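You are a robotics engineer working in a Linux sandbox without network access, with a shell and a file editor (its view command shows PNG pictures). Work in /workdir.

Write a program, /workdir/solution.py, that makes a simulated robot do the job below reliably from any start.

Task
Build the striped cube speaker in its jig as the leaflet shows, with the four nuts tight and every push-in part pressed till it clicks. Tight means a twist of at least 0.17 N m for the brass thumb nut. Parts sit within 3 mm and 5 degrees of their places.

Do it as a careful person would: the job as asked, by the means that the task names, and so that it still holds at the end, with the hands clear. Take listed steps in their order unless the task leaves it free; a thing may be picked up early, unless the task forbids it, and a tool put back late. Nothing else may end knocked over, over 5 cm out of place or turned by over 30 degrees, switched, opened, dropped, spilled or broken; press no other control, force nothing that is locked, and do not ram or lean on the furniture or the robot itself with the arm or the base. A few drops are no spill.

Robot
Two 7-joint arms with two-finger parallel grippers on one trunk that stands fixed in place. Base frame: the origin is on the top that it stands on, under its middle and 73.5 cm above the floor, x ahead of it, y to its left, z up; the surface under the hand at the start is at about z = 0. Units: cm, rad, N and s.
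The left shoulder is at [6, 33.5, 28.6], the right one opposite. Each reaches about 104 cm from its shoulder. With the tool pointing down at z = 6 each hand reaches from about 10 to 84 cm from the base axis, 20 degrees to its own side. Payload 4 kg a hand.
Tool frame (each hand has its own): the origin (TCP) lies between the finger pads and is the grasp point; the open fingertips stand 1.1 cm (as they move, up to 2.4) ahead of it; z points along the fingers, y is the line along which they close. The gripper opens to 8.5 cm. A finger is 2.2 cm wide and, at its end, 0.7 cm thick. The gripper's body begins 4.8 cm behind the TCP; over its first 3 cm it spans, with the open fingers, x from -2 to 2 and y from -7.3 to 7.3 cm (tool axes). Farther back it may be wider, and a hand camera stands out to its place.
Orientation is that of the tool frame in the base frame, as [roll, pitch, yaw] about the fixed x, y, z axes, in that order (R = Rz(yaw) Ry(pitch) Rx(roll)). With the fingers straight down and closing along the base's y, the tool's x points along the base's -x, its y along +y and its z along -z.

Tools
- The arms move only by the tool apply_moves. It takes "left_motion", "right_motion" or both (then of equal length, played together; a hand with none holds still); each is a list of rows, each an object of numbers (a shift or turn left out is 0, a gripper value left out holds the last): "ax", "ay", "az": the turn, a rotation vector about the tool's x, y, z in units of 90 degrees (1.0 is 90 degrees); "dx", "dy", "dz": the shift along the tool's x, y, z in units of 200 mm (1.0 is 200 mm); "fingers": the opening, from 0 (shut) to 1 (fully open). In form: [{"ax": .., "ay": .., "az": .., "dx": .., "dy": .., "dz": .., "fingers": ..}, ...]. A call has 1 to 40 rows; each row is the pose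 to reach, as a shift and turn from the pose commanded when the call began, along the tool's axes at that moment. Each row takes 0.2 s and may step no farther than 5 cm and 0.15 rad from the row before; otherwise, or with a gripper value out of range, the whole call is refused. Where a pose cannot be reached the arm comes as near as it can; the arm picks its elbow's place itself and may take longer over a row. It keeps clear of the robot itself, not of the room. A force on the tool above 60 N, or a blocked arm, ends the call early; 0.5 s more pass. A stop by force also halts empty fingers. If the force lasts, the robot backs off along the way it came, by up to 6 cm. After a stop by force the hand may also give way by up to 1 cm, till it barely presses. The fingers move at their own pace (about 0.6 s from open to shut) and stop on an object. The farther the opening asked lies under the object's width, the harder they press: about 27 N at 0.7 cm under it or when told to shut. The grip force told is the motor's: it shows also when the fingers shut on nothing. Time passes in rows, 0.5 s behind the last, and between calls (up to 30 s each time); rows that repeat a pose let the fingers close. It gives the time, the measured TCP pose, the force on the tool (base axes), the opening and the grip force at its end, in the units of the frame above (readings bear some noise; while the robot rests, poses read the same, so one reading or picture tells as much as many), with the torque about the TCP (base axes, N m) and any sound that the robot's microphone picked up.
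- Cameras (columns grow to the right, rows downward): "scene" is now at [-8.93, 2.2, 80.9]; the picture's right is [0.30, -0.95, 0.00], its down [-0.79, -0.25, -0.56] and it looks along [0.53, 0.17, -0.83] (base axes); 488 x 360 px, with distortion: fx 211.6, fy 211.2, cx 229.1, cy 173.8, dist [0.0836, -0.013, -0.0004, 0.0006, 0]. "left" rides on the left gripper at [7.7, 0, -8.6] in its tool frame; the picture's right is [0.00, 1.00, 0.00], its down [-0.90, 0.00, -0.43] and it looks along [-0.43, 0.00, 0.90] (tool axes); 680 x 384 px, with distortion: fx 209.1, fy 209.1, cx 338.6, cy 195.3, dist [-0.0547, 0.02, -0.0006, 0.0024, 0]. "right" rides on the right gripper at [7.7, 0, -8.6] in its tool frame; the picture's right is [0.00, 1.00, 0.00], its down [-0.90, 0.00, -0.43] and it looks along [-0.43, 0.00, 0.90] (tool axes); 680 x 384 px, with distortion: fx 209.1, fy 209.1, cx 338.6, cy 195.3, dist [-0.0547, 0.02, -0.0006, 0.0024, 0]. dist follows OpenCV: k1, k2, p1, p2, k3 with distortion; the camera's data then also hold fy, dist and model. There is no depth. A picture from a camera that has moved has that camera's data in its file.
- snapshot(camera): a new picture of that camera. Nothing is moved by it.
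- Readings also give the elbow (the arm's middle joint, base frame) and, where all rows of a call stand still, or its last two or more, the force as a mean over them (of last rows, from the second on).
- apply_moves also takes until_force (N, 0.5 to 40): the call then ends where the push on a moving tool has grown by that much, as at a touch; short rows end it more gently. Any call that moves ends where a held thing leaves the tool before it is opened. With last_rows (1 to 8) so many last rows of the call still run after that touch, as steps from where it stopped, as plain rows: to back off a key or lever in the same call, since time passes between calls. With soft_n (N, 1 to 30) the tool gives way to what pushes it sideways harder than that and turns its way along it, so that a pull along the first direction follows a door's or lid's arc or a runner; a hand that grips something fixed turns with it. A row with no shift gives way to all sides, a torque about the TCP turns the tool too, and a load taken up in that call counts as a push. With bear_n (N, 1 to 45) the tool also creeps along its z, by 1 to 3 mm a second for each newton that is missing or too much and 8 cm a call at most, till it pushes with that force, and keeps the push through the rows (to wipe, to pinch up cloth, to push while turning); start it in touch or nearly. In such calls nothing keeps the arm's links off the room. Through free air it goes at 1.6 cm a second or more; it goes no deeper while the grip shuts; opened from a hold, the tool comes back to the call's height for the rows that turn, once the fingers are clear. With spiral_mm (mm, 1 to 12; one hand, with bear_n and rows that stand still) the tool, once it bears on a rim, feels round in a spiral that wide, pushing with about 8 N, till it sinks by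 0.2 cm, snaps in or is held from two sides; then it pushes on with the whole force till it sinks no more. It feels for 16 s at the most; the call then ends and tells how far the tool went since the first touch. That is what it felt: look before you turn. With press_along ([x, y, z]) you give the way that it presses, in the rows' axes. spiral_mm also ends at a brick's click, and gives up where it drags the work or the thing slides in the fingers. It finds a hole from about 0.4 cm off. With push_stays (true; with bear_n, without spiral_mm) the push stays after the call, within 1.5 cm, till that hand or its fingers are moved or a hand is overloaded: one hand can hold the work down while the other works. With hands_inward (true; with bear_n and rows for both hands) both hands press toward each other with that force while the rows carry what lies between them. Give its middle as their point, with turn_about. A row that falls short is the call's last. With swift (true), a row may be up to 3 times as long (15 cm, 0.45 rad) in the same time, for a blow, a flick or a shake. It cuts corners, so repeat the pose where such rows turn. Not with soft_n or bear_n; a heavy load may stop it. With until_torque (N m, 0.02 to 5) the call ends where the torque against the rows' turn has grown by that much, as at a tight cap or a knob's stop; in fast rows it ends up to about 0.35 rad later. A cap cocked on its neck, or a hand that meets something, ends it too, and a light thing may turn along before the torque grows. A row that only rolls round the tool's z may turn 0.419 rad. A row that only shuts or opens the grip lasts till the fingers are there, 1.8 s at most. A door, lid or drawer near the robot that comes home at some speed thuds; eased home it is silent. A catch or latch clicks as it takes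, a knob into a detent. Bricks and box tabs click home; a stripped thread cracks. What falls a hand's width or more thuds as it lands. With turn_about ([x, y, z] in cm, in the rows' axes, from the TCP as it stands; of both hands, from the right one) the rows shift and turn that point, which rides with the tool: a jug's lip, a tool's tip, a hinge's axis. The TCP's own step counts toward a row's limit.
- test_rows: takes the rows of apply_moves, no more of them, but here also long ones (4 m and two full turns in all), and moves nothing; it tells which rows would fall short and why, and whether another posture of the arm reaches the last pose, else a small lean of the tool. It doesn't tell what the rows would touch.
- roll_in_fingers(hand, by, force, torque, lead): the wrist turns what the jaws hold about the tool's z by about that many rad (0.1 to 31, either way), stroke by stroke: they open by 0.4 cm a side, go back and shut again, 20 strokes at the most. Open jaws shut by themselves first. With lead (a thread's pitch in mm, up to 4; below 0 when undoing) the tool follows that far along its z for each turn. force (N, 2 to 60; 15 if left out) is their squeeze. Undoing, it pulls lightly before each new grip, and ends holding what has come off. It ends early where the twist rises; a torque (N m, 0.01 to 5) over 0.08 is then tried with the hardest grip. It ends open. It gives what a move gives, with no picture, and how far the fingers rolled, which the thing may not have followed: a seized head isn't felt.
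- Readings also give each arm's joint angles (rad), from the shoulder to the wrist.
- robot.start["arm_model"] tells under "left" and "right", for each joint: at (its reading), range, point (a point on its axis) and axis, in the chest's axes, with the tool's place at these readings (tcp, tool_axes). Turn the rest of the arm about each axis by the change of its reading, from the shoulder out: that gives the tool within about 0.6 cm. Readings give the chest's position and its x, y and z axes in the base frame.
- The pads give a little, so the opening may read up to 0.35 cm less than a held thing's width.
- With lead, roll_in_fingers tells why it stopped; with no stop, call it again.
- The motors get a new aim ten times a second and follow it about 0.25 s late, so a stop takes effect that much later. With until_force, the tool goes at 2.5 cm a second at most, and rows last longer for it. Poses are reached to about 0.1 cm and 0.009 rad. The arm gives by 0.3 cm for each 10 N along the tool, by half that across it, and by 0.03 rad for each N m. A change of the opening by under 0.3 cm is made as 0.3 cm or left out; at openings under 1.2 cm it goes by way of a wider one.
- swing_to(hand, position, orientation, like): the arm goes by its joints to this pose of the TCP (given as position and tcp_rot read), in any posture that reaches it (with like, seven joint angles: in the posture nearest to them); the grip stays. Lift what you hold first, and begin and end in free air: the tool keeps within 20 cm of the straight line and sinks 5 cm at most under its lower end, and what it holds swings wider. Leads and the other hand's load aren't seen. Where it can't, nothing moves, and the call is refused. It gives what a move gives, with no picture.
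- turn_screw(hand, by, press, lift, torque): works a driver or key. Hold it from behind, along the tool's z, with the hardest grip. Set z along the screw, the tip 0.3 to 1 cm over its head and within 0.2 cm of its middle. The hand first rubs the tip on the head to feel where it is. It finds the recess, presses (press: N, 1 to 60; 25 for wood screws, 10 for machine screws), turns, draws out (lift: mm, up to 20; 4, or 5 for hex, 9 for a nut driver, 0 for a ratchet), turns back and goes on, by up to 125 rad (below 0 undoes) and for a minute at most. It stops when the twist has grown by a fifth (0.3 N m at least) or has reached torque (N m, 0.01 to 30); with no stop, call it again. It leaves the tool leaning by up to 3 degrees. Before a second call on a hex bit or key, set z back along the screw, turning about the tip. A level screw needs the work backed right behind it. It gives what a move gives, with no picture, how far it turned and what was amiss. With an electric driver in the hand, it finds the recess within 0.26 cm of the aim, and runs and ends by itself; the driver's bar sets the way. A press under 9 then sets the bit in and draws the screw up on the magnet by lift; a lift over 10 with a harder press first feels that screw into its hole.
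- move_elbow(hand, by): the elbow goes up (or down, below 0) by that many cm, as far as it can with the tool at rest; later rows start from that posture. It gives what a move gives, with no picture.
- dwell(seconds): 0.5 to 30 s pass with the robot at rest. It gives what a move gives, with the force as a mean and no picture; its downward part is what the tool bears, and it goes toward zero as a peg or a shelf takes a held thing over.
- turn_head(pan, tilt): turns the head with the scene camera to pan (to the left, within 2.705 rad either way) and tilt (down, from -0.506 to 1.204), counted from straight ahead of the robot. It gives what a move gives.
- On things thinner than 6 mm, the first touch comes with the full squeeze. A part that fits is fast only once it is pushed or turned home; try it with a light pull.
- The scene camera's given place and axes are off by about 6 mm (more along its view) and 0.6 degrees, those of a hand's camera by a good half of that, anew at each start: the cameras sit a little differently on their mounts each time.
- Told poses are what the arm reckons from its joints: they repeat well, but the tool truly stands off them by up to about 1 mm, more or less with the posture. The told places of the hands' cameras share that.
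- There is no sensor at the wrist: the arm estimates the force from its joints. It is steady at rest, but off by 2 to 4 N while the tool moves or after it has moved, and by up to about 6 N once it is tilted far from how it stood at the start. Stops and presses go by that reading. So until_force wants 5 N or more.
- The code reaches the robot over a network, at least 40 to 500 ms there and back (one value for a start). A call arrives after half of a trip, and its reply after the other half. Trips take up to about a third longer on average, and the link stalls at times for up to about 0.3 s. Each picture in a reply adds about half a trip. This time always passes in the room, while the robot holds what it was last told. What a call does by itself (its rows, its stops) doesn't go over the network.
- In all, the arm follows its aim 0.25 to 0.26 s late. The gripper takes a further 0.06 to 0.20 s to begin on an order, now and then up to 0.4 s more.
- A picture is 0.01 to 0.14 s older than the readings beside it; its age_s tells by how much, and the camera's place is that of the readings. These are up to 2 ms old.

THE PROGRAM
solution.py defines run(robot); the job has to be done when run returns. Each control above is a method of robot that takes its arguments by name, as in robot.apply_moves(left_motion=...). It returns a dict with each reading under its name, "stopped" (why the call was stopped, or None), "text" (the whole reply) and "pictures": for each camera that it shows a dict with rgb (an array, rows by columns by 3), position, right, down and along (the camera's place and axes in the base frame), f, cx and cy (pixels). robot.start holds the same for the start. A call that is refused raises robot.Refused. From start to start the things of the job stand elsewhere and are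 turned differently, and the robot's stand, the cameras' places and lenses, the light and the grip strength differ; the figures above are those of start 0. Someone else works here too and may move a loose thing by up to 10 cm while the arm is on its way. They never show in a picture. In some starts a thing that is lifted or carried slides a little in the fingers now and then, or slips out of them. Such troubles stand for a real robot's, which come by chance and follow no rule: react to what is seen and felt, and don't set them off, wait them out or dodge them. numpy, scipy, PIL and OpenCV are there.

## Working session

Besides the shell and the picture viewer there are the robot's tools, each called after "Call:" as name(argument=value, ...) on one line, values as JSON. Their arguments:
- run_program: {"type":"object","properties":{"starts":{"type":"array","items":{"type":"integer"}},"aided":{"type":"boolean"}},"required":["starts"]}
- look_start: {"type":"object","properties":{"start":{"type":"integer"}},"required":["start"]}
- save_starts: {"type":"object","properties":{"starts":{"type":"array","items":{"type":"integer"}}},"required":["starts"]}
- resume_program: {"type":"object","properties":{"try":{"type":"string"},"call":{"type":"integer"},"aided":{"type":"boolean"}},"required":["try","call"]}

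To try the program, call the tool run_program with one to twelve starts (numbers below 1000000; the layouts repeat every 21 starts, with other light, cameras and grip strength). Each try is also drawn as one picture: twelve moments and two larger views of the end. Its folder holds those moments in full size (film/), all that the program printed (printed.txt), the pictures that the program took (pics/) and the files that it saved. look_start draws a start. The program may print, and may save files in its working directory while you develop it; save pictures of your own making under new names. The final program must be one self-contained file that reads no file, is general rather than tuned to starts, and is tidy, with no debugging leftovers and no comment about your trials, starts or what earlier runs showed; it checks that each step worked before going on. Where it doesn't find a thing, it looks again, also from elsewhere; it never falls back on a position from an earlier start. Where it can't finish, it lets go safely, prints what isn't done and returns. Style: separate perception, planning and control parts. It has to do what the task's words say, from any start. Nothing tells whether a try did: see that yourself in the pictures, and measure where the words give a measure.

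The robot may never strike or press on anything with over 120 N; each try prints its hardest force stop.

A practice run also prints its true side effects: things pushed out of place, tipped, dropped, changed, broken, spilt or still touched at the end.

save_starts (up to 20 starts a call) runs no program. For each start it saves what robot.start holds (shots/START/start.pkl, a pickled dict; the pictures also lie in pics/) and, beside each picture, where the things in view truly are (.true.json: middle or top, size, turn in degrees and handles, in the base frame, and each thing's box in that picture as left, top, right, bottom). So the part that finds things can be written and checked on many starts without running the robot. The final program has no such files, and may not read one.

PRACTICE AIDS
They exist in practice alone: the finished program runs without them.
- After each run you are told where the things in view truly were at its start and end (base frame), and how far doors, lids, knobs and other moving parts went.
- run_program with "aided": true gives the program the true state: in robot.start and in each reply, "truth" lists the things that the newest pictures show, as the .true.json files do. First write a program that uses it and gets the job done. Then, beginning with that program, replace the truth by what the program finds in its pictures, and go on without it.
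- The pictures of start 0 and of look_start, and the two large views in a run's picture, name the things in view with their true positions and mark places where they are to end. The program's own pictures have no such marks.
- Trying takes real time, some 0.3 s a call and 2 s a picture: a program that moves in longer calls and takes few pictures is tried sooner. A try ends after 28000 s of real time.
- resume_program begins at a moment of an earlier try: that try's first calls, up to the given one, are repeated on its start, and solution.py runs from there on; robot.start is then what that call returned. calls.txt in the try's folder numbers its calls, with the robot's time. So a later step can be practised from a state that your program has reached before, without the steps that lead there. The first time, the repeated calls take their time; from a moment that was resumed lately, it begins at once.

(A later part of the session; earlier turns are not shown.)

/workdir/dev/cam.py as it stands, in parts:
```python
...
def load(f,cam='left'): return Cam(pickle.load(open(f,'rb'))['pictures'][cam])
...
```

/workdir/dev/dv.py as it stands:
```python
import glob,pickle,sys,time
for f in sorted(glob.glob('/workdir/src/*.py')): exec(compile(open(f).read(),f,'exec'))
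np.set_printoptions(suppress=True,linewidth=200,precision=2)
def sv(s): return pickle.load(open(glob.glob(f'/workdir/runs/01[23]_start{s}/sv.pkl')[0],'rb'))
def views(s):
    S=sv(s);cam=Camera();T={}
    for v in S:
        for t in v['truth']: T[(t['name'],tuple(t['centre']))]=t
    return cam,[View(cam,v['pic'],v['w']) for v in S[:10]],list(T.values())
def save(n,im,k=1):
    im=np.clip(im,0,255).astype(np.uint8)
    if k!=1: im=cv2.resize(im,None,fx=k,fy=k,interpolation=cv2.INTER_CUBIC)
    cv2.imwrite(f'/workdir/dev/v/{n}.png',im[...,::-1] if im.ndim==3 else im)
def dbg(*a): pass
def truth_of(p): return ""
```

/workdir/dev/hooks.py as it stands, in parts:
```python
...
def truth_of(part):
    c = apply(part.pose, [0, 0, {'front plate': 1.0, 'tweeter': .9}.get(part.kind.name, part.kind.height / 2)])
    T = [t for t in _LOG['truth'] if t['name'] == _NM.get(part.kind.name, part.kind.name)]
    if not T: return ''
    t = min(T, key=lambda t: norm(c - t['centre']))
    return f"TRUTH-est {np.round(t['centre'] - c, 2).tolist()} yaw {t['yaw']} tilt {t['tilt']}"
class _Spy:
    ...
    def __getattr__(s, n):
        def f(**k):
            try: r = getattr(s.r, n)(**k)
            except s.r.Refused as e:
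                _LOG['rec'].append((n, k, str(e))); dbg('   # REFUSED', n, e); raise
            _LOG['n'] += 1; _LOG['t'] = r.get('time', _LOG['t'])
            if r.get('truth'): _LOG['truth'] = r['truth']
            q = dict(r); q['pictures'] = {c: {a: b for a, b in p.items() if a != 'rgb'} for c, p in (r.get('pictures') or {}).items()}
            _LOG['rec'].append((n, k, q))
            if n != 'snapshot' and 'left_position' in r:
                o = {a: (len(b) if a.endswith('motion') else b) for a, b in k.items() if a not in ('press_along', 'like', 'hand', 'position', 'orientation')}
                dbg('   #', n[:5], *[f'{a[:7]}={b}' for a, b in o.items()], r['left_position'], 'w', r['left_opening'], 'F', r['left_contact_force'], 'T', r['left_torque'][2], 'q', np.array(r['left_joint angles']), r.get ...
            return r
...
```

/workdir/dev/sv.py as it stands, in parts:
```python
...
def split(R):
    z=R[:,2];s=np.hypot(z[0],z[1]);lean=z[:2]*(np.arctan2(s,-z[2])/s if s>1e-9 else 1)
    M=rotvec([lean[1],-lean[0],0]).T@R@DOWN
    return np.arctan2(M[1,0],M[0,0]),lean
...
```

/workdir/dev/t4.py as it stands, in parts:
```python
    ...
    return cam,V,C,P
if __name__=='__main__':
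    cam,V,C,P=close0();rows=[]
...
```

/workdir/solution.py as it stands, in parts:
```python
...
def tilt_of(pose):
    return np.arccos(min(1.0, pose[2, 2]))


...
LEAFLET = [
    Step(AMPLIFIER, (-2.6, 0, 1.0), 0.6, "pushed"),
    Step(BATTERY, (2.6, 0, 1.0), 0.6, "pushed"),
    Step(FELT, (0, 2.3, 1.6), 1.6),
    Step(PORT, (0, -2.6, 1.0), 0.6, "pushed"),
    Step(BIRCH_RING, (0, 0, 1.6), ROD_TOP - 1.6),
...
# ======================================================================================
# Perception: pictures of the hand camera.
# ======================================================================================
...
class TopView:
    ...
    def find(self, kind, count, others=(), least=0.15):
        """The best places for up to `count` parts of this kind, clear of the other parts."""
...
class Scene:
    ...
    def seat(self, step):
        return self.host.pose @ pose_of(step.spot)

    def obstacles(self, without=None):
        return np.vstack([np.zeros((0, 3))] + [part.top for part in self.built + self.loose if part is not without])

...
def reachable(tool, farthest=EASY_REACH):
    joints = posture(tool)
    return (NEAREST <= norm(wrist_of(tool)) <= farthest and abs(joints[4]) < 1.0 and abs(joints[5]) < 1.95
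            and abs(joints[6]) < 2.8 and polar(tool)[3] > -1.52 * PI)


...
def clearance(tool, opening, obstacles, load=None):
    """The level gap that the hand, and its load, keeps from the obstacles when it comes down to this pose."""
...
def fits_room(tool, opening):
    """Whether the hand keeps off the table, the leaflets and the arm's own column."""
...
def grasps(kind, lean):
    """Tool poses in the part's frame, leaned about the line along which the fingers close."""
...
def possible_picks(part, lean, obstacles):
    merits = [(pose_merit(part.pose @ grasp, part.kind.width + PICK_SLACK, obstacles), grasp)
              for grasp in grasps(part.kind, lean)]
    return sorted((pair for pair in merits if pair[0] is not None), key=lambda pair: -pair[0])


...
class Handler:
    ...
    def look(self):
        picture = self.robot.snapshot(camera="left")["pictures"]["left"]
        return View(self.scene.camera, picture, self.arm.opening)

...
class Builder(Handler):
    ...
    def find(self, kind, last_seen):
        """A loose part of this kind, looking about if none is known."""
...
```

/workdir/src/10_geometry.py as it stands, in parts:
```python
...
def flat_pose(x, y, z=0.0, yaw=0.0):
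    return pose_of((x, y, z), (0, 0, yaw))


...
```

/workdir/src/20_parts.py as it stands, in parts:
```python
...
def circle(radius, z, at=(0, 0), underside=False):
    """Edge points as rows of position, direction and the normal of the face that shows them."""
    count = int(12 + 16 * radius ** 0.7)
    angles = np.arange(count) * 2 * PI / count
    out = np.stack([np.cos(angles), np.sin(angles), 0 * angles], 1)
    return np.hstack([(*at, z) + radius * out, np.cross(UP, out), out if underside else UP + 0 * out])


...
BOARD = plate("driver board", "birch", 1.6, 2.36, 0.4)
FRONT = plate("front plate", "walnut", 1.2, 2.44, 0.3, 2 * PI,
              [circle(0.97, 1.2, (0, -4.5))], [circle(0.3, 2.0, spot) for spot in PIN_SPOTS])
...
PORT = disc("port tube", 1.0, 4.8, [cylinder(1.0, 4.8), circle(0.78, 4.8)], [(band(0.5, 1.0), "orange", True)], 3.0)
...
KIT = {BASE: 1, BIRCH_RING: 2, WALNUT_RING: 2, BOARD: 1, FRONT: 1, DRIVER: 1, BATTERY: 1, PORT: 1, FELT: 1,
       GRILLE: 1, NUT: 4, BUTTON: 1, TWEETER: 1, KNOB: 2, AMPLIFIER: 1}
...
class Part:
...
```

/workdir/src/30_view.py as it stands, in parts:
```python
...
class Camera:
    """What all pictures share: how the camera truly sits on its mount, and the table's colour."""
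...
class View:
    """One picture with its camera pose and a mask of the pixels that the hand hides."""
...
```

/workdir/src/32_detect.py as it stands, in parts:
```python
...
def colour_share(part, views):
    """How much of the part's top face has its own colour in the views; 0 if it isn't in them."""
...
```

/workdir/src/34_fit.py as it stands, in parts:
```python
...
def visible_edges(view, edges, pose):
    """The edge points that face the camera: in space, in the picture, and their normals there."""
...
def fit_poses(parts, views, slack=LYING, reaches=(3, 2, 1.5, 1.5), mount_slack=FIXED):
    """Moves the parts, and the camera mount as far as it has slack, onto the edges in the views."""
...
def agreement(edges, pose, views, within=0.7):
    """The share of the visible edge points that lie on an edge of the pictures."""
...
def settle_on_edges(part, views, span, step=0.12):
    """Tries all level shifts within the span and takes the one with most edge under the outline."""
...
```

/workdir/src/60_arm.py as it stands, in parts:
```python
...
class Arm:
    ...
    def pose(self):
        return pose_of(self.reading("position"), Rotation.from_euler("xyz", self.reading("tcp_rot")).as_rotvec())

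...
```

```bash
cd /workdir; wc -l src/* | tr '\n' ' '; echo; grep -v '   #' runs/014_start0/log.txt | cut -c1-200 | sed -n 2,110p | sed 's/, /,/g; s/TRUTH-est/T/; s/stopped in row//; s/(left hand)//; s/the force on the tool changed.*/FORCE/'
```

```text
    9 src/00_head.py    74 src/10_geometry.py    34 src/15_hand.py   152 src/20_parts.py    29 src/25_steps.py    86 src/30_view.py    98 src/32_detect.py   121 src/34_fit.py    85 src/40_scene.py   111 src/50_reach.py   117 src/52_grasp.py   103 src/60_arm.py   121 src/70_hand.py   118 src/80_job.py  1258 total 
  36    103 take amplifier off [0.04,0.0,0.02] agree 0.826 w 2.010 T [-0.05,0.0,-0.0] yaw 168.0 tilt 0
  39    109 hold moved [0.0,0.08,-0.01] [-0.03,0.0,0.04] agree 0.826 T [-0.02,-0.15,-0.21] yaw -180.0 tilt 0
  39    109   misfit 0.137 0.813 0.008
  41    110 hold moved [0.0,0.0,-0.02] [-0.03,-0.0,0.46] agree 0.870 T [-0.04,-0.15,-0.17] yaw -180.0 tilt 1
  41    110   misfit 0.016 -0.025 0.004
  42    112   lowered 0.387  3 : FORCE
  49    126 inspect amplifier [-0.08,-0.07,0.09] 0.072 agree 0.852 1.000 T [-0.04,-0.0,-0.09] yaw -180.0 tilt 0
  56    136 take battery off [-0.12,-0.02,0.08] agree 0.684 w 1.800 T [-0.03,0.04,0.0] yaw -175.0 tilt 0
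  59    142 hold moved [-0.03,0.01,0.01] [-0.02,-0.0,1.24] agree 0.684 T [0.04,-0.0,0.03] yaw -179.0 tilt 0
  59    142   misfit 0.049 0.770 0.005
  61    143 hold moved [0.03,0.01,0.0] [-0.04,-0.01,0.39] agree 0.632 T [0.05,0.01,-0.06] yaw -180.0 tilt 0
  61    143   misfit 0.082 0.059 0.004
  63    144 hold moved [-0.01,0.01,0.0] [-0.05,-0.01,0.37] agree 0.737 T [0.06,-0.09,0.02] yaw 180.0 tilt 0
  63    144   misfit 0.047 -0.013 0.005
  65    146 hold moved [0.02,0.0,0.0] [-0.05,-0.0,0.47] agree 0.647 T [-0.01,-0.04,-0.05] yaw 180.0 tilt 0
  65    146   misfit 0.061 -0.052 0.003
  67    147 hold moved [-0.01,0.0,0.0] [-0.05,-0.0,-0.2] agree 0.611 T [0.01,-0.05,-0.06] yaw 180.0 tilt 0
  67    147   misfit 0.062 0.060 0.003
  69    150   lowered 0.141  3 : FORCE
  70    152   bear 12 0.121 None ['','']
  71    153   bear 20 0.101 None ['','','']
  72    155   bear 30 0.001 None ['','','','snap']
  79    170 inspect battery [-0.08,-0.02,-0.14] 0.013 agree 0.870 0.978 T [-0.0,0.04,0.14] yaw 179.0 tilt 0
  86    182 take felt damper off [-0.06,0.04,0.02] agree 0.812 w 2.450 T [-0.02,0.05,-0.0] yaw -179.0 tilt 0
  97    200 take felt damper off [-0.07,0.04,0.0] agree 0.837 w 2.450 T [-0.08,-0.03,-0.0] yaw 180.0 tilt 0
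 100    206 hold moved [0.0,0.0,0.0] [0.01,0.0,0.01] agree 0.755 T [-0.02,-0.01,0.03] yaw 150.0 tilt 0
 100    206   misfit 0.050 0.877 0.002
 102    208 hold moved [0.0,0.0,-0.0] [0.01,-0.0,0.0] agree 0.735 T [-0.04,0.03,0.02] yaw 150.0 tilt 0
 102    208   misfit 0.048 -0.016 0.002
 104    209 hold moved [0.0,-0.01,-0.0] [0.01,-0.0,0.0] agree 0.857 T [-0.03,0.01,0.02] yaw 150.0 tilt 0
 104    209   misfit 0.062 -0.016 0.007
 106    210 hold moved [-0.01,0.01,0.0] [0.01,0.01,0.01] agree 0.735 T [-0.0,0.04,0.05] yaw 150.0 tilt 0
 106    210   misfit 0.079 0.057 0.002
 108    212 hold moved [0.01,-0.01,-0.0] [0.0,0.0,0.0] agree 0.776 T [-0.02,0.02,-0.04] yaw 150.0 tilt 0
 108    212   misfit 0.054 -0.054 0.002
 110    215   lowered 0.004  6 : FORCE
 116    225 inspect felt damper [-0.06,0.08,0.07] 0.012 agree 0.906 1.000 T [-0.03,0.02,-0.07] yaw 150.0 tilt 0
 118    230 PRINT port tube: the port tube isn't where it was
 126    242 take port tube off [0.0,0.02,0.02] agree 0.805 w 1.960 T [0.05,-0.02,0.0] yaw 175.0 tilt 1
 129    248 hold moved [0.0,-0.03,-0.01] [-0.05,-0.02,0.0] agree 0.854 T [-0.02,-0.02,0.05] yaw 146.0 tilt 1
 129    248   misfit 0.108 0.751 0.004
 131    249 hold moved [-0.0,0.0,-0.01] [-0.07,0.03,0.0] agree 0.732 T [0.06,-0.06,-0.04] yaw 145.0 tilt 1
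 131    249   misfit 0.057 0.045 0.005
 133    250 hold moved [-0.0,-0.01,-0.01] [-0.08,0.0,0.0] agree 0.829 T [-0.01,-0.01,0.09] yaw 146.0 tilt 0
 133    250   misfit 0.039 -0.082 0.008
 134    252   lowered 0.105  3 : FORCE
 135    254   bear 12 0.075 None ['','']
 136    256   bear 20 -0.075 None ['','','snap']
 142    267 inspect port tube [0.02,-0.17,-0.04] 0.037 agree 0.942 0.948 T [0.03,0.07,0.05] yaw 148.0 tilt 0
 149    277 take birch ring off [0.0,0.05,0.0] agree 1.000 w 1.280 T [-0.07,-0.06,0.04] yaw 178.0 tilt 0
 153    288 hold moved [-0.01,0.0,0.01] [0.02,0.32,-0.14] agree 0.974 T [0.02,0.02,-0.05] yaw 0.0 tilt 0
 153    288   misfit 0.064 0.703 0.008
 155    290 hold moved [0.01,-0.0,-0.01] [0.08,-0.21,0.03] agree 0.974 T [0.03,-0.02,-0.03] yaw 0.0 tilt 0
 155    290   misfit 0.046 -0.022 0.006
 157    296   lowered 0.012 None
 164    310 inspect birch ring [0.09,0.03,0.0] 0.005 agree 0.920 0.946 T [-0.07,-0.05,0.05] yaw 0.0 tilt 0
 171    321 take walnut ring off [-0.09,0.05,0.08] agree 0.983 w 1.330 T [-0.04,-0.05,0.04] yaw 172.0 tilt 0
 174    326 hold moved [-0.0,0.01,0.01] [0.19,-0.03,0.11] agree 0.958 T [-0.08,-0.05,-0.02] yaw 180.0 tilt 0
 174    326   misfit 0.026 0.770 0.003
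 176    327 hold moved [-0.0,0.0,0.0] [-0.04,0.09,-0.02] agree 0.992 T [-0.08,-0.09,-0.07] yaw 180.0 tilt 0
 176    327   misfit 0.055 0.024 0.002
 178    334   lowered 0.032 None
 185    347 inspect walnut ring [-0.01,0.02,-0.03] 0.005 agree 0.915 0.994 T [-0.06,-0.07,0.08] yaw -180.0 tilt 0
 192    361 take birch ring off [-0.05,0.05,0.06] agree 1.000 w 1.360 T [-0.01,-0.01,0.05] yaw 179.0 tilt 0
 204    381 take birch ring off [-0.01,0.07,-0.03] agree 0.992 w 1.280 T [-0.12,-0.04,0.05] yaw 180.0 tilt 0
 207    387 hold moved [-0.03,0.01,0.05] [-0.02,0.34,-0.22] agree 1.000 T [-0.1,-0.06,-0.01] yaw -180.0 tilt 0
 207    387   misfit 0.069 0.959 0.002
 209    388 hold moved [0.0,-0.0,-0.0] [-0.01,0.06,-0.01] agree 0.991 T [-0.09,-0.02,-0.08] yaw -179.0 tilt 0
 209    388   misfit 0.071 -0.064 0.004
 211    390 hold moved [0.0,-0.0,-0.0] [0.01,-0.05,0.03] agree 0.983 T [-0.12,-0.02,-0.02] yaw -179.0 tilt 1
 211    390   misfit 0.106 0.077 0.009
 213    391 hold moved [0.0,0.0,-0.0] [0.04,-0.01,0.01] agree 0.991 T [-0.12,-0.06,-0.09] yaw -180.0 tilt 0
 213    391   misfit 0.070 0.047 0.004
 215    393 hold moved [0.0,-0.0,-0.0] [-0.03,0.0,-0.02] agree 0.991 T [-0.03,-0.06,-0.05] yaw -180.0 tilt 0
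 215    393   misfit 0.074 -0.200 0.008
 217    398   lowered 0.079 None
 224    412 inspect birch ring [0.01,-0.05,0.05] 0.004 agree 0.945 0.941 T [-0.07,-0.03,0.0] yaw -180.0 tilt 0
 231    426 take walnut ring off [-0.1,0.06,-0.04] agree 1.000 w 1.330 T [-0.03,0.0,0.05] yaw 167.0 tilt 0
 244    447 take walnut ring off [-0.01,0.07,-0.01] agree 0.966 w 1.280 T [-0.04,-0.07,0.05] yaw 180.0 tilt 0
 247    452 hold moved [-0.01,-0.0,0.01] [0.06,0.14,-0.04] agree 0.974 T [-0.08,-0.03,-0.04] yaw -180.0 tilt 1
 247    452   misfit 0.107 0.791 0.008
 249    454 hold moved [0.01,-0.0,-0.02] [0.07,-0.24,0.05] agree 0.991 T [-0.09,-0.0,-0.01] yaw -180.0 tilt 0
 249    454   misfit 0.054 -0.042 0.004
 250    458   lowered 0.027 None
 256    471 inspect walnut ring [0.0,0.02,0.01] 0.006 agree 0.934 0.958 T [-0.06,-0.05,0.04] yaw -180.0 tilt 0
 259    478 PRINT driver board: the driver board isn't where it was
 267    491 take driver board off [-0.01,0.14,0.01] agree 1.000 w 3.880 T [-0.06,-0.03,-0.0] yaw 167.0 tilt 0
 270    497 hold moved [-0.0,-0.0,0.01] [0.04,0.15,-0.05] agree 1.000 T [-0.09,-0.08,0.01] yaw -180.0 tilt 0
 270    497   misfit 0.143 0.693 0.005
 272    498 hold moved [0.0,0.0,0.0] [0.03,-0.06,0.02] agree 1.000 T [-0.1,-0.04,0.02] yaw -179.0 tilt 0
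 272    498   misfit 0.078 0.080 0.003
 274    500 hold moved [-0.0,-0.0,-0.01] [0.02,0.03,-0.06] agree 1.000 T [-0.12,-0.05,-0.03] yaw -180.0 tilt 0
 274    500   misfit 0.059 -0.071 0.002
 275    503   lowered 0.011 None
 281    515 inspect driver board [-0.03,0.02,-0.01] 0.005 agree 0.935 0.984 T [-0.03,-0.07,0.01] yaw -180.0 tilt 0
 287    526 take cone driver off [-0.08,0.04,0.11] agree 0.976 w 5.590 T [-0.05,-0.05,-0.0] yaw 176.0 tilt 0
 290    531 hold moved [0.01,0.0,0.01] [-0.04,0.04,-0.0] agree 0.953 T [-0.09,-0.01,-0.04] yaw 147.0 tilt 0
 290    531   misfit 0.083 0.838 0.006
 292    533 hold moved [-0.0,0.0,-0.0] [0.0,0.0,0.01] agree 0.929 T [-0.06,0.04,-0.01] yaw 147.0 tilt 0
 292    533   misfit 0.028 0.009 0.002
 293    536   lowered -0.039  8 : FORCE
 294    537   bear 12 -0.049 None ['','']
 295    539   bear 20 -0.049 None ['','','']
 296    541   bear 30 -0.279 None ['','','','']
 302    551 inspect cone driver [0.04,-0.04,-0.05] 0.014 agree 0.961 1.000 T [-0.09,-0.04,0.06] yaw 148.0 tilt 0
 308    562 take front plate off [-0.03,0.14,0.06] agree 0.960 w 3.760 T [-0.06,-0.03,0.01] yaw -171.0 tilt 0
 312    569 hold moved [-0.0,-0.0,0.0] [0.42,0.17,-0.08] agree 0.943 T [0.04,0.04,0.02] yaw -180.0 tilt 0
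 312    569   misfit 0.117 0.885 0.010
 314    571 hold moved [0.0,-0.0,0.0] [-0.01,0.08,0.02] agree 0.955 T [0.03,0.03,0.07] yaw 180.0 tilt 0
```

```bash
cd /workdir; cat > dev/L.sh <<'EOF'
#!/bin/bash
# L.sh run from to  : log lines by call number
awk -v a=$2 -v b=$3 '$1>=a && $1<=b' /workdir/runs/$1/log.txt | sed 's/, /,/g; s/TRUTH-est/T/; s/stopped in row//; s/(left hand)//; s/the force on the tool changed.*/FORCE/; s/left_mo=//; s/  */ /g; s/; the commanded pose.*//' | { if [ -z "$4" ]; then sed 's/ q \[[^]]*\]//'; else cat; fi; } | cut -c1-${W:-210}
EOF
chmod +x dev/L.sh; dev/L.sh 014_start0 42 44; dev/L.sh 014_start0 69 74 | grep '#'; dev/L.sh 014_start0 293 298 | grep '#'; dev/L.sh 014_start0 314 329;  dev/L.sh 014_start3 305 335 | grep -v '#'; grep -c move_ runs/014_start*/log.txt; grep '# move' runs/014_start0/log.txt | head -3
```

```text
 42 112 # apply 3 until_f=6.0 [54.45,11.94,4.92] w 2.010 F [1.6,-0.5,-3.4] T -0.030 snap 3 : FORCE
 42 112 lowered 0.387 3 : FORCE
 43 113 # apply 1 [54.47,11.83,5.11] w 2.480 F [0.3,-0.3,-1.2] T -0.080 
 44 114 # apply 4 [54.47,11.89,7.91] w 2.480 F [0.2,-0.6,-1.5] T -0.080 
 69 150 # apply 3 until_f=6.0 [59.64,11.99,4.69] w 1.800 F [0.1,0.9,1.5] T -0.010 3 : FORCE
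 70 152 # apply 5 bear_n=12 [59.66,11.98,4.67] w 1.800 F [-3.7,2.2,11.5] T 0.100 
 71 153 # apply 5 bear_n=20 [59.66,11.97,4.65] w 1.800 F [-6.9,3.2,19.6] T 0.170 
 72 155 # apply 5 bear_n=30 [59.64,12.02,4.55] w 1.800 F [-11.1,5.5,29.5] T 0.000 snap 
 73 157 # apply 1 [59.59,12.05,4.54] w 2.280 F [0.1,0.2,1.6] T -0.120 
 74 159 # apply 4 [59.71,11.94,5.7] w 2.280 F [0.4,0.6,-2.3] T -0.060 
 293 536 # apply 8 until_f=6.0 [57.15,12.08,12.98] w 5.590 F [-0.7,-1.1,1.9] T -0.100 8 : FORCE
 294 537 # apply 5 bear_n=12 [57.16,12.07,12.97] w 5.590 F [-3.8,0.4,11.6] T -0.120 
 295 539 # apply 5 bear_n=20 [57.19,12.04,12.97] w 5.590 F [-6.4,1.2,18.2] T -0.120 
 296 541 # apply 5 bear_n=30 [57.32,11.97,12.74] w 5.590 F [-6.4,2.3,27.9] T -0.190 
 297 542 # apply 1 [57.31,11.96,12.77] w 6.090 F [-0.2,-1.2,0.4] T -0.040 
 298 545 # apply 5 [57.17,12.04,13.98] w 6.120 F [0.3,-0.5,-2.3] T -0.170 
 314 571 hold moved [0.0,-0.0,0.0] [-0.01,0.08,0.02] agree 0.955 T [0.03,0.03,0.07] yaw 180.0 tilt 0
 314 571 misfit 0.039 0.032 0.006
 315 573 # apply 5 until_f=6.0 [57.14,7.94,15.32] w 3.760 F [-0.1,-0.9,0.0] T -0.220 4 : FORCE
 315 573 lowered 1.213 4 : FORCE
 316 574 # apply 2 [57.19,8.05,16.33] w 3.760 F [-0.2,-1.9,-2.5] T -0.220 
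 316 574 PRINT front plate: the front plate caught on the rods
 317 579 # apply 21 [18.27,9.49,5.29] w 3.760 F [0.6,0.5,0.2] T -0.120 
 318 580 # apply 2 [18.27,9.45,3.83] w 3.760 F [1.2,-1.2,0.2] T -0.170 
 319 581 # apply 3 until_f=6.0 [18.31,9.35,2.69] w 3.760 F [0.2,-1.7,0.9] T -0.090 3 : FORCE
 320 583 # apply 1 [18.29,9.48,2.69] w 4.910 F [0.7,-1.7,-0.4] T 0.030 
 321 584 # apply 3 [18.27,9.42,4.51] w 4.910 F [0.6,-0.7,-1.9] T -0.100 
 322 586 # apply 4 [18.32,9.24,9.11] w 4.910 F [0.2,0.1,-0.4] T -0.200 
 324 588 # apply 3 [18.32,9.31,4.71] w 4.910 F [1.1,-0.7,0.7] T -0.180 
 325 589 # apply 5 until_f=6.0 [18.31,9.37,2.57] w 4.910 F [0.6,-1.1,1.1] T -0.140 
 326 590 # apply 1 [18.35,9.29,2.71] w 3.760 F [-1.2,-0.9,5.6] T -0.330 
 327 590 take front plate off [-0.03,0.14,0.03] agree 0.966 w 3.760 T [0.0,-0.03,0.0] yaw -171.0 tilt 0
 328 592 # apply 3 [18.31,9.28,4.18] w 0.000 F [0.0,-0.1,-2.2] T -0.170 3 : the held thing left the tool
 328 592 PRINT front plate: a move was 3 : the held thing left the tool
 329 594 # apply 4 [18.26,9.44,3.66] w 0.000 F [1.2,-0.5,1.6] T -0.110 
 329 594 Traceback (most recent call last):
 309 538 inspect cone driver [0.09,0.12,0.07] 0.008 agree 0.951 1.000 T [0.04,-0.08,-0.08] yaw 153.0 tilt 0
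 315 548 take front plate off [0.09,-0.07,-0.21] agree 0.899 w 3.790 T [0.13,-0.07,-0.01] yaw -162.0 tilt 0
 318 554 hold moved [-0.0,0.01,0.02] [-0.32,0.0,0.26] agree 0.899 T [0.17,-0.05,-0.04] yaw 180.0 tilt 0
 318 554 misfit 0.130 0.630 0.007
 320 555 hold moved [0.0,-0.0,0.01] [0.16,-0.05,-0.06] agree 0.899 T [0.12,-0.01,-0.03] yaw 180.0 tilt 0
 320 555 misfit 0.059 0.024 0.004
 321 557 lowered -0.003 None
 327 565 inspect front plate [0.02,0.02,0.02] 0.006 agree 0.887 0.959 T [0.12,-0.08,-0.03] yaw 180.0 tilt 0
 327 565 PRINT thumb nut: no way to grip the thumb nut was found
 328 567 PRINT thumb nut: no way to grip the thumb nut was found
 329 568 PRINT thumb nut: no way to grip the thumb nut was found
 330 570 PRINT thumb nut: no way to grip the thumb nut was found
 331 571 PRINT thumb nut: no way to grip the thumb nut was found
 332 572 PRINT thumb nut: no way to grip the thumb nut was found
 333 574 PRINT thumb nut: no way to grip the thumb nut was found
 334 575 PRINT thumb nut: no way to grip the thumb nut was found
 335 576 PRINT not done: thumb nut
runs/014_start0/log.txt:9
runs/014_start1/log.txt:0
runs/014_start3/log.txt:4
  31     97    # move_ by=15.0 [38.35, 24.53, 10.03] w 3.160 F [0.8, -0.3, 0.5] T 0.010 q [0.49, 0.4, 0.3, 2.18, -0.21, 0.58, -1.4]  
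  51    130    # move_ by=15.0 [45.21, 23.92, 10.03] w 2.990 F [0.2, -1.3, 1.5] T -0.150 q [0.49, 0.52, 0.37, 1.97, -0.29, 0.7, -1.59]  
 121    236    # move_ by=15.0 [31.03, 22.97, 11.99] w 3.200 F [-0.2, -0.9, 1.1] T -0.040 q [0.65, 0.24, 0.33, 2.34, -0.14, 0.58, -0.74]  
```

View /workdir/runs/014_start3/film.png

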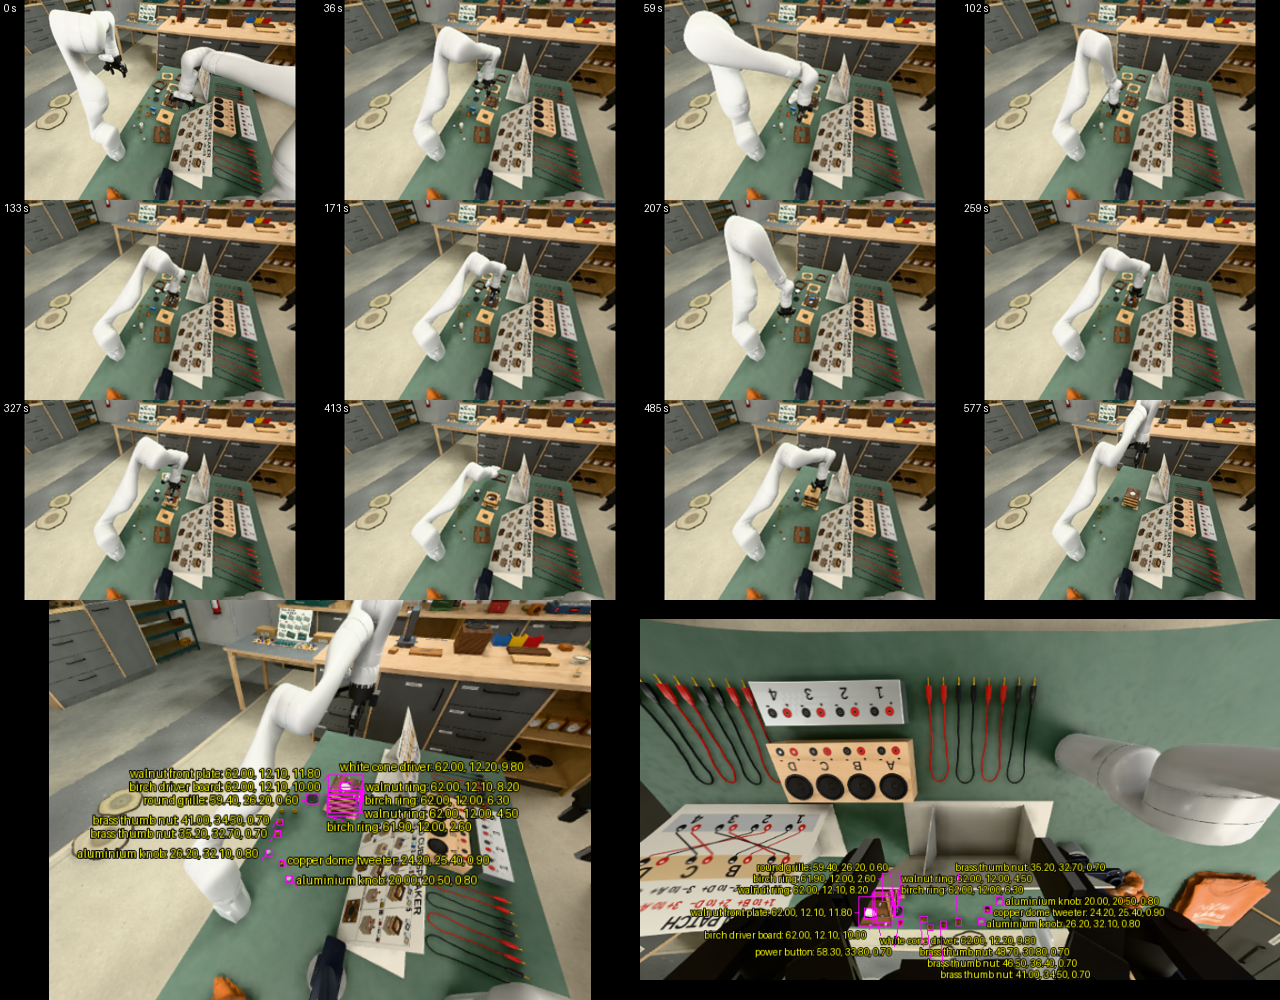

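```bash
cd /workdir/dev; cat > rp.py <<'EOF'
"""replay(run, upto): runs the try's own solution.py against its recorded replies; returns module globals + builder"""
import pickle,glob,cv2,numpy as np,sys,os,gc
class Stop(BaseException): pass
def record(run):
    rec=pickle.load(open(f'/workdir/runs/{run}/rec.pkl','rb'));n=0;out=[]
    for name,k,r in rec[1:]:
        if not isinstance(r,str): n+=1
        out.append((n,name,k,r))
    return rec[0][2],out
def picture(run,n,r):
    p=dict(r['pictures']['left']);f=sorted(glob.glob(f'/workdir/runs/{run}/pics/*_left.png'));f=[a for a in f if int(os.path.basename(a).split('_')[0])==n]
    p['rgb']=cv2.imread(f[0])[...,::-1].copy();return p
class Fake:
    class Refused(Exception): pass
    def __init__(s,run,upto): s.run=run;s.start,s.rec=record(run);s.i=0;s.upto=upto
    def __getattr__(s,name):
        def f(**k):
            if s.i>=len(s.rec) or s.rec[s.i][0]>s.upto: raise Stop()
            n,nm,kk,r=s.rec[s.i];s.i+=1
            if nm!=name: print('DIVERGED at',n,nm,name);raise Stop()
            if isinstance(r,str): raise s.Refused(r)
            r=dict(r)
            if name=='snapshot': r['pictures']={'left':picture(s.run,n,r)}
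            s.G['_LOG']['n']=n
            if r.get('truth'): s.G['_LOG']['truth']=r['truth']
            return r
        return f
def replay(run,upto=10**9,src=None,quiet=True):
    G={'__name__':'sol'};import types;m=types.ModuleType('sol');sys.modules['sol']=m;G=m.__dict__
    exec(compile(open(src or f'/workdir/runs/{run}/solution.py').read(),'sol','exec'),G)
    if quiet: G['print']=lambda *a:None
    else: G['_LOG']['f']=sys.stdout
    fk=Fake(run,upto);fk.G=G;keep=[];B=G['Builder'];init=B.__init__
    def spy(s,*a): keep.append(s);init(s,*a)
    B.__init__=spy
    try: G['_run'](fk)
    except Stop: pass
    except Exception as e: print('EXC',repr(e))
    return m,keep[0]
EOF
cat > r1.py <<'EOF'
from rp import *
np.set_printoptions(suppress=True,precision=2,linewidth=200)
for run in ('014_start1','014_start3'):
    m,b=replay(run);sc=b.scene
    print([(p.kind.name,p.pose[:3,3].round(1).tolist(),round(p.score,2)) for p in sc.loose]);print([(p.kind.name,p.pose[:3,3].round(2).tolist(),round(m.tilt_of(p.pose),3)) for p in sc.built])
    st=m.LEAFLET[len(sc.built)-1];p=b.find(st.kind,None);ob=sc.obstacles(p);seat=sc.seat(st)
    print(len(m.possible_picks(p,0,ob)),[(m.reachable(seat@g,73),bool(m.fits_room(seat@g,p.kind.width+.5)),round(float(m.clearance(seat@g,p.kind.width+.5,ob)),2)) for g in m.grasps(p.kind,0)[:6]])
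EOF
time python r1.py; for r in 0 3; do grep -o 'q \[[^]]*\]' ../runs/014_start$r/log.txt | awk -F, '{printf "%s",$3}' | cut -c1-1100; echo; done
```

```text
EXC IndexError('list index out of range')
[]
[]
 0.52 0.52 0.04 0.04 0.06 0.09 -0.15 -0.24 0.24 0.31 -0.14 -0.66 -0.67 -0.3 -0.13 -0.13 0.33 0.28 0.3 0.3 0.25 0.2 0.21 0.24 0.33 0.32 0.32 0.32 0.34 -0.01 -0.01 0.38 0.37 0.37 0.34 0.31 0.31 0.33 0.35 0.35 0.35 0.35 0.35 0.35 0.34 0.34 0.35 0.34 0.34 0.35 0.02 0.0 0.39 0.06 0.06 0.05 0.02 0.0 0.02 0.09 0.08 0.08 0.09 0.25 0.23 0.17 0.17 0.2 0.12 0.12 0.11 0.12 0.12 0.12 0.13 0.13 0.14 0.14 0.52 0.24 0.26 0.33 0.33 0.3 0.19 0.19 0.23 0.14 0.14 0.14 0.14 0.14 0.14 0.14 0.14 0.15 0.53 0.46 0.26 0.26 0.25 0.25 0.25 0.04 -0.34 -0.33 -0.31 -0.3 -0.3 -0.31 0.02 0.02 0.41 0.35 0.12 0.12 0.12 0.12 0.12 0.16 0.16 0.12 0.12 0.12 0.13 -0.25 -0.25 0.16 -0.21 -0.2 -0.18 -0.2 -0.2 -0.2 -0.11 -0.1 -0.1 -0.1 0.2 0.2 0.2 0.2 0.2 0.2 0.22 0.22 0.22 0.22 0.22 0.22 0.18 0.18 0.19 -0.17 -0.17 0.21 -0.21 -0.17 -0.19 -0.2 -0.2 -0.2 0.25 0.26 0.26 0.27 0.36 0.37 0.37 0.36 0.35 0.35 0.36 0.39 0.38 0.35 0.35 0.36 -0.01 0.38 -0.07 -0.06 -0.06 0.32 0.32 0.28 0.25 0.25 0.27 0.43 0.43 0.42 0.41 0.41 0.42 0.04 0.43 0.18 0.18 0.17 0.17 0.17 0.05 0.05 0.05 0.05 0.05 0.05 0.05 0.04 0.04 0.43 0.0 -0.01 0.01 0.01 0.01 

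 0.53 0.53 0.06 0.06 0.07 0.1 -0.18 -0.24 0.24 0.31 -0.14 -0.66 -0.66 -0.29 -0.12 -0.12 0.34 0.33 0.44 0.13 0.1 0.09 0.09 0.1 0.13 0.12 0.13 0.12 0.13 0.13 0.13 0.16 0.16 0.16 0.15 0.16 0.16 -0.17 -0.18 0.18 0.17 0.13 0.13 0.13 0.14 0.16 0.17 0.17 0.17 0.17 0.17 0.17 0.17 0.18 -0.16 -0.16 0.2 -0.02 -0.03 -0.06 -0.06 -0.04 -0.02 -0.03 -0.03 -0.01 0.04 0.04 0.03 0.03 0.03 -0.03 -0.03 -0.03 -0.03 -0.03 -0.04 0.34 -0.15 -0.24 -0.26 0.08 0.08 0.06 0.06 0.07 -0.03 -0.02 -0.02 -0.02 -0.02 -0.02 -0.02 -0.02 -0.03 0.35 0.32 0.32 0.31 0.31 0.31 0.31 0.34 0.34 0.31 0.3 0.3 0.31 -0.03 -0.03 0.34 0.29 0.28 0.28 0.28 0.28 0.33 0.33 0.33 0.33 0.3 0.3 0.3 0.31 -0.04 -0.04 0.34 0.21 0.19 0.19 0.19 0.19 -0.03 -0.03 -0.03 -0.03 0.31 0.31 0.31 0.31 0.3 0.3 0.3 0.32 0.32 0.3 0.3 0.3 -0.05 -0.05 0.32 0.08 0.16 0.13 0.1 0.09 0.09 0.29 0.29 0.3 0.3 0.32 0.32 0.32 0.32 0.32 0.32 0.32 0.33 0.33 0.33 0.33 0.33 0.31 0.31 0.32 -0.04 0.34 -0.06 -0.06 -0.05 -0.05 -0.05 -0.05 -0.03 -0.03 -0.04 -0.04 -0.03 -0.03 -0.03 -0.03 -0.04 0.35 0.11 0.1 0.1 0.1 0.1 -0.01 -0.01 -0.0 -0.01 -0.01 -0.01 -0.01 -0.01 -0.0 -0.0 -0.0
Traceback (most recent call last):
  File "/workdir/dev/r1.py", line 6, in <module>
    st=m.LEAFLET[len(sc.built)-1];p=b.find(st.kind,None);ob=sc.obstacles(p);seat=sc.seat(st)
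                                    ~~~~~~^^^^^^^^^^^^^^
  File "sol", line 1194, in find
  File "sol", line 1081, in survey
  File "sol", line 1077, in look_from
  File "sol", line 1061, in look
  File "/workdir/dev/rp.py", line 23, in f
    if name=='snapshot': r['pictures']={'left':picture(s.run,n,r)}
                                               ~~~~~~~^^^^^^^^^^^
  File "/workdir/dev/rp.py", line 12, in picture
    p['rgb']=cv2.imread(f[0])[...,::-1].copy();return p
                        ~^^^
IndexError: list index out of range

real	0m0.296s
user	0m0.448s
sys	0m0.032s
```

```bash
cd /workdir/dev; ls ../runs/014_start1/pics | tr '\n' ' '; head -12 ../runs/014_start1/calls.txt; ls ../runs/014_start0/pics | wc -l; du -sh ../runs/014_start0; df -h /workdir | tail -1; python -c "
from rp import *
s,r=record('014_start1');print([(n,a) for n,a,_,_ in r[:12]])
s,r=record('014_start0');print(sum(a=='snapshot' for n,a,_,_ in r))"
```

```text
000_left.json 000_left.png 000_right.json 000_right.png 000_scene.json 000_scene.png 006_left.json 006_left.png 009_left.json 009_left.png 011_left.json 011_left.png 014_left.json 014_left.png 016_left.json 016_left.png 020_left.json 020_left.png 026_left.json 026_left.png 028_left.json 028_left.png 031_left.json 031_left.png 033_left.json 033_left.png 036_left.json 036_left.png 040_left.json 040_left.png 045_left.json 045_left.png 049_left.json 049_left.png 051_left.json 051_left.png 053_left.json 053_left.png 055_left.json 055_left.png 057_left.json 057_left.png 068_left.json 068_left.png 071_left.json 071_left.png 1 1.6 s apply_moves
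2 13.3 s swing_to
3 16.0 s swing_to
4 17.2 s apply_moves
5 17.3 s snapshot
6 19.7 s apply_moves
7 19.8 s snapshot
8 22.2 s apply_moves
9 22.2 s snapshot
10 27.1 s apply_moves
11 27.1 s snapshot
12 29.6 s apply_moves
198
41M	../runs/014_start0
/dev/vda        252G  2.3G   79G   3% /
[(1, 'apply_moves'), (2, 'swing_to'), (3, 'swing_to'), (4, 'apply_moves'), (5, 'snapshot'), (6, 'apply_moves'), (7, 'snapshot'), (8, 'apply_moves'), (9, 'snapshot'), (10, 'apply_moves'), (11, 'snapshot'), (12, 'apply_moves')]
96
```

```bash
cd /workdir/dev; python - <<'EOF'
s=open('rp.py').read()
s=s.replace('''        out.append((n,name,k,r))
''','''        out.append((n,name,k,r))
    F=sorted(glob.glob(f'/workdir/runs/{run}/pics/*_left.png'),key=lambda a:int(os.path.basename(a).split('_')[0]))[1:]
    for f,o in zip(F,[o for o in out if o[1]=='snapshot']): o[3]['file']=f
''')
a=s.index("    p=dict(r['pictures']['left']);f=");b=s.index("class Fake")
s=s[:a]+"    p=dict(r['pictures']['left']);p['rgb']=cv2.imread(r['file'])[...,::-1].copy();return p\n"+s[b:]
open('rp.py','w').write(s)
EOF
time python r1.py
```

```text
[('tweeter', [30.3, 21.1, -0.0], np.float64(0.29)), ('thumb nut', [29.1, 30.2, -0.0], np.float64(0.11)), ('battery', [42.0, 22.3, -0.0], np.float64(0.33)), ('knob', [19.4, 27.1, -0.0], np.float64(0.99)), ('knob', [17.9, 22.4, -0.0], np.float64(0.96)), ('tweeter', [28.7, 34.3, 0.0], np.float64(0.64)), ('button', [56.4, 30.9, 0.0], np.float64(0.53)), ('thumb nut', [27.8, 29.8, -0.0], np.float64(0.81)), ('thumb nut', [39.3, 31.6, -0.0], np.float64(0.77)), ('thumb nut', [46.3, 35.9, -0.0], np.float64(0.76)), ('thumb nut', [32.9, 36.4, -0.0], np.float64(0.72)), ('grille', [50.7, 23.4, -0.0], np.float64(0.66)), ('felt damper', [25.6, 23.5, -0.0], np.float64(0.72)), ('port tube', [31.4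, 22.4, 0.0], np.float64(0.45)), ('battery', [43.9, 23.7, -0.0], np.float64(0.69)), ('cone driver', [63.3, 25.7, -0.0], np.float64(0.79)), ('birch ring', [92.2, 26.9, 0.0], np.float64(0.66)), ('birch ring', [72.3, 10.8, 0.0], np.float64(0.61)), ('walnut ring', [94.7, 9.6, -0.0], np.float64(0.77)), ('walnut ring', [76.3, 29.6, 0.0], np.float64(0.68)), ('driver board', [39.1, 12.6, 0.0], np.float64(0.54)), ('front plate', [17.1, 11.9, -0.0], np.float64(0.6))]
[('base', [57.02, 11.97, -0.0], np.float64(0.0)), ('amplifier', [54.44, 11.97, 1.0], np.float64(0.0))]
0 [(np.True_, True, 0.2), (np.True_, True, 0.2)]
[('knob', [26.3, 0.7, -0.0], np.float64(0.23)), ('knob', [28.3, 0.7, -0.0], np.float64(0.18)), ('knob', [60.3, 39.8, -0.0], np.float64(0.21)), ('knob', [62.2, 39.8, 0.0], np.float64(0.2)), ('button', [59.1, 33.8, -0.0], np.float64(0.15)), ('thumb nut', [55.3, 7.6, -0.0], np.float64(0.13)), ('tweeter', [37.1, 25.0, -0.0], np.float64(0.31)), ('tweeter', [38.0, 27.8, -0.0], np.float64(0.4)), ('knob', [26.2, 26.3, 0.0], np.float64(0.12)), ('tweeter', [39.6, 24.4, -0.0], np.float64(0.31)), ('thumb nut', [31.1, 18.4, -0.0], np.float64(0.11)), ('thumb nut', [48.4, 18.9, 0.0], np.float64(0.13)), ('thumb nut', [57.0, 19.3, -0.0], np.float64(0.11)), ('thumb nut', [36.5, 32.8, 0.0], np.float64(0.11)), ('knob', [19.8, 20.6, 0.0], np.float64(0.95)), ('knob', [26.1, 32.2, 0.0], np.float64(0.92)), ('tweeter', [24.0, 25.7, -0.0], np.float64(0.42)), ('button', [58.2, 33.9, 0.0], np.float64(0.58)), ('thumb nut', [46.4, 36.5, 0.0], np.float64(0.83)), ('thumb nut', [40.9, 34.6, 0.0], np.float64(0.78)), ('thumb nut', [48.6, 31.0, 0.0], np.float64(0.77)), ('thumb nut', [35.1, 32.8, 0.0], np.float64(0.66)), ('grille', [59.3, 26.3, -0.0], np.float64(0.61))]
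[('base', [61.87, 12.15, 0.0], np.float64(0.0)), ('amplifier', [59.35, 11.98, 1.0], np.float64(0.0)), ('battery', [64.48, 12.14, 1.0], np.float64(0.0)), ('felt damper', [62.0, 14.47, 1.6], np.float64(0.0)), ('port tube', [62.09, 9.47, 1.0], np.float64(0.0)), ('birch ring', [61.81, 12.17, 1.6], np.float64(0.0)), ('walnut ring', [61.78, 12.16, 3.5], np.float64(0.0)), ('birch ring', [61.77, 12.14, 5.4], np.float64(0.0)), ('walnut ring', [61.77, 12.2, 7.31], np.float64(0.0)), ('driver board', [61.87, 12.16, 9.21], np.float64(0.0)), ('cone driver', [62.15, 12.14, 8.01], np.float64(0.0)), ('front plate', [61.88, 12.18, 10.81], np.float64(0.0))]
0 [(np.False_, True, 1.12), (np.False_, True, 1.12), (np.False_, True, 1.12), (np.False_, True, 1.13), (np.False_, True, 1.15), (np.False_, True, 1.15)]
real	0m49.246s
user	0m48.881s
sys	0m0.780s
```

```bash
cd /workdir/dev; cat > r2.py <<'EOF'
from dv import *
import rp,t4
def view_at(run,n,cam):
    s,rec=rp.record(run);w=8.5
    for k,name,a,r in rec:
        if isinstance(r,dict) and 'left_opening' in r: w=r['left_opening']
        if k==n: return View(cam,rp.picture(run,n,r),w)
def over(v,parts,k=2,ext=None):
    im=cv2.resize(v.rgb,None,fx=k,fy=k,interpolation=cv2.INTER_CUBIC).clip(0,255).astype(np.uint8)
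    for p in parts:
        for u in visible_edges(v,p.kind.edges,p.pose)[1]: cv2.circle(im,tuple(int(round(((a+.5)*k-.5)*16)) for a in u),14,(0,255,255),-1,cv2.LINE_AA,4)
    return im
KN={k.name:k for k in KIT}
if __name__=='__main__':
    m,b=rp.replay('014_start0',314);cam=Camera();cam.mount=b.scene.camera.mount
    pickle.dump((cam.mount,b.held.pose),open('x.pkl','wb'))
    v=view_at('014_start0',314,cam);p=Part(FRONT,b.held.pose)
    a=over(v,[p],3)[150:900,560:1500]
    c=cv2.resize(view_at('014_start0',118,cam).rgb[130:255,260:420],None,fx=6,fy=6,interpolation=cv2.INTER_CUBIC)
    save('a',np.hstack([a,c]).astype(float))
    for run,n,k,xy in(('014_start0',118,PORT,(31.05,23)),('014_start0',259,BOARD,(37.6,12))):
        v=view_at(run,n,cam);q=Part(k,flat_pose(*xy,0,-.17));settle_on_edges(q,[v],.7);fit_poses([q],[v]);print(q.pose[:2,3],agreement(k.edges,q.pose,[v]),colour_share(q,[v]))
EOF
python r2.py; ./L.sh 014_start0 256 267 | head -8
```

```text
[31.03 22.95] 0.9841269841269841 0.7990132433469178
[37.21 12.44] 0.18867924528301888 0.1574493928088082
 256 471 inspect walnut ring [0.0,0.02,0.01] 0.006 agree 0.934 0.958 T [-0.06,-0.05,0.04] yaw -180.0 tilt 0
 257 476 # apply 21 [36.83,7.98,17.05] w 4.850 F [-0.1,-1.0,1.5] T -0.100 
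 258 478 # apply 4 [36.85,7.99,9.26] w 4.850 F [0.1,-1.5,0.9] T -0.160 
 259 478 PRINT driver board: the driver board isn't where it was
 260 480 # apply 3 [36.86,7.94,12.26] w 4.850 F [-0.1,-0.7,-3.0] T -0.120 
 261 485 # apply 20 [36.32,8.72,9.24] w 4.850 F [1.1,-1.0,0.4] T -0.130 
 262 486 # move_ by=15.0 [36.31,8.71,9.26] w 4.850 F [1.1,-1.0,0.3] T -0.140 
 264 488 # apply 3 [36.35,8.77,5.11] w 4.850 F [0.6,-1.3,0.7] T 0.020 
```

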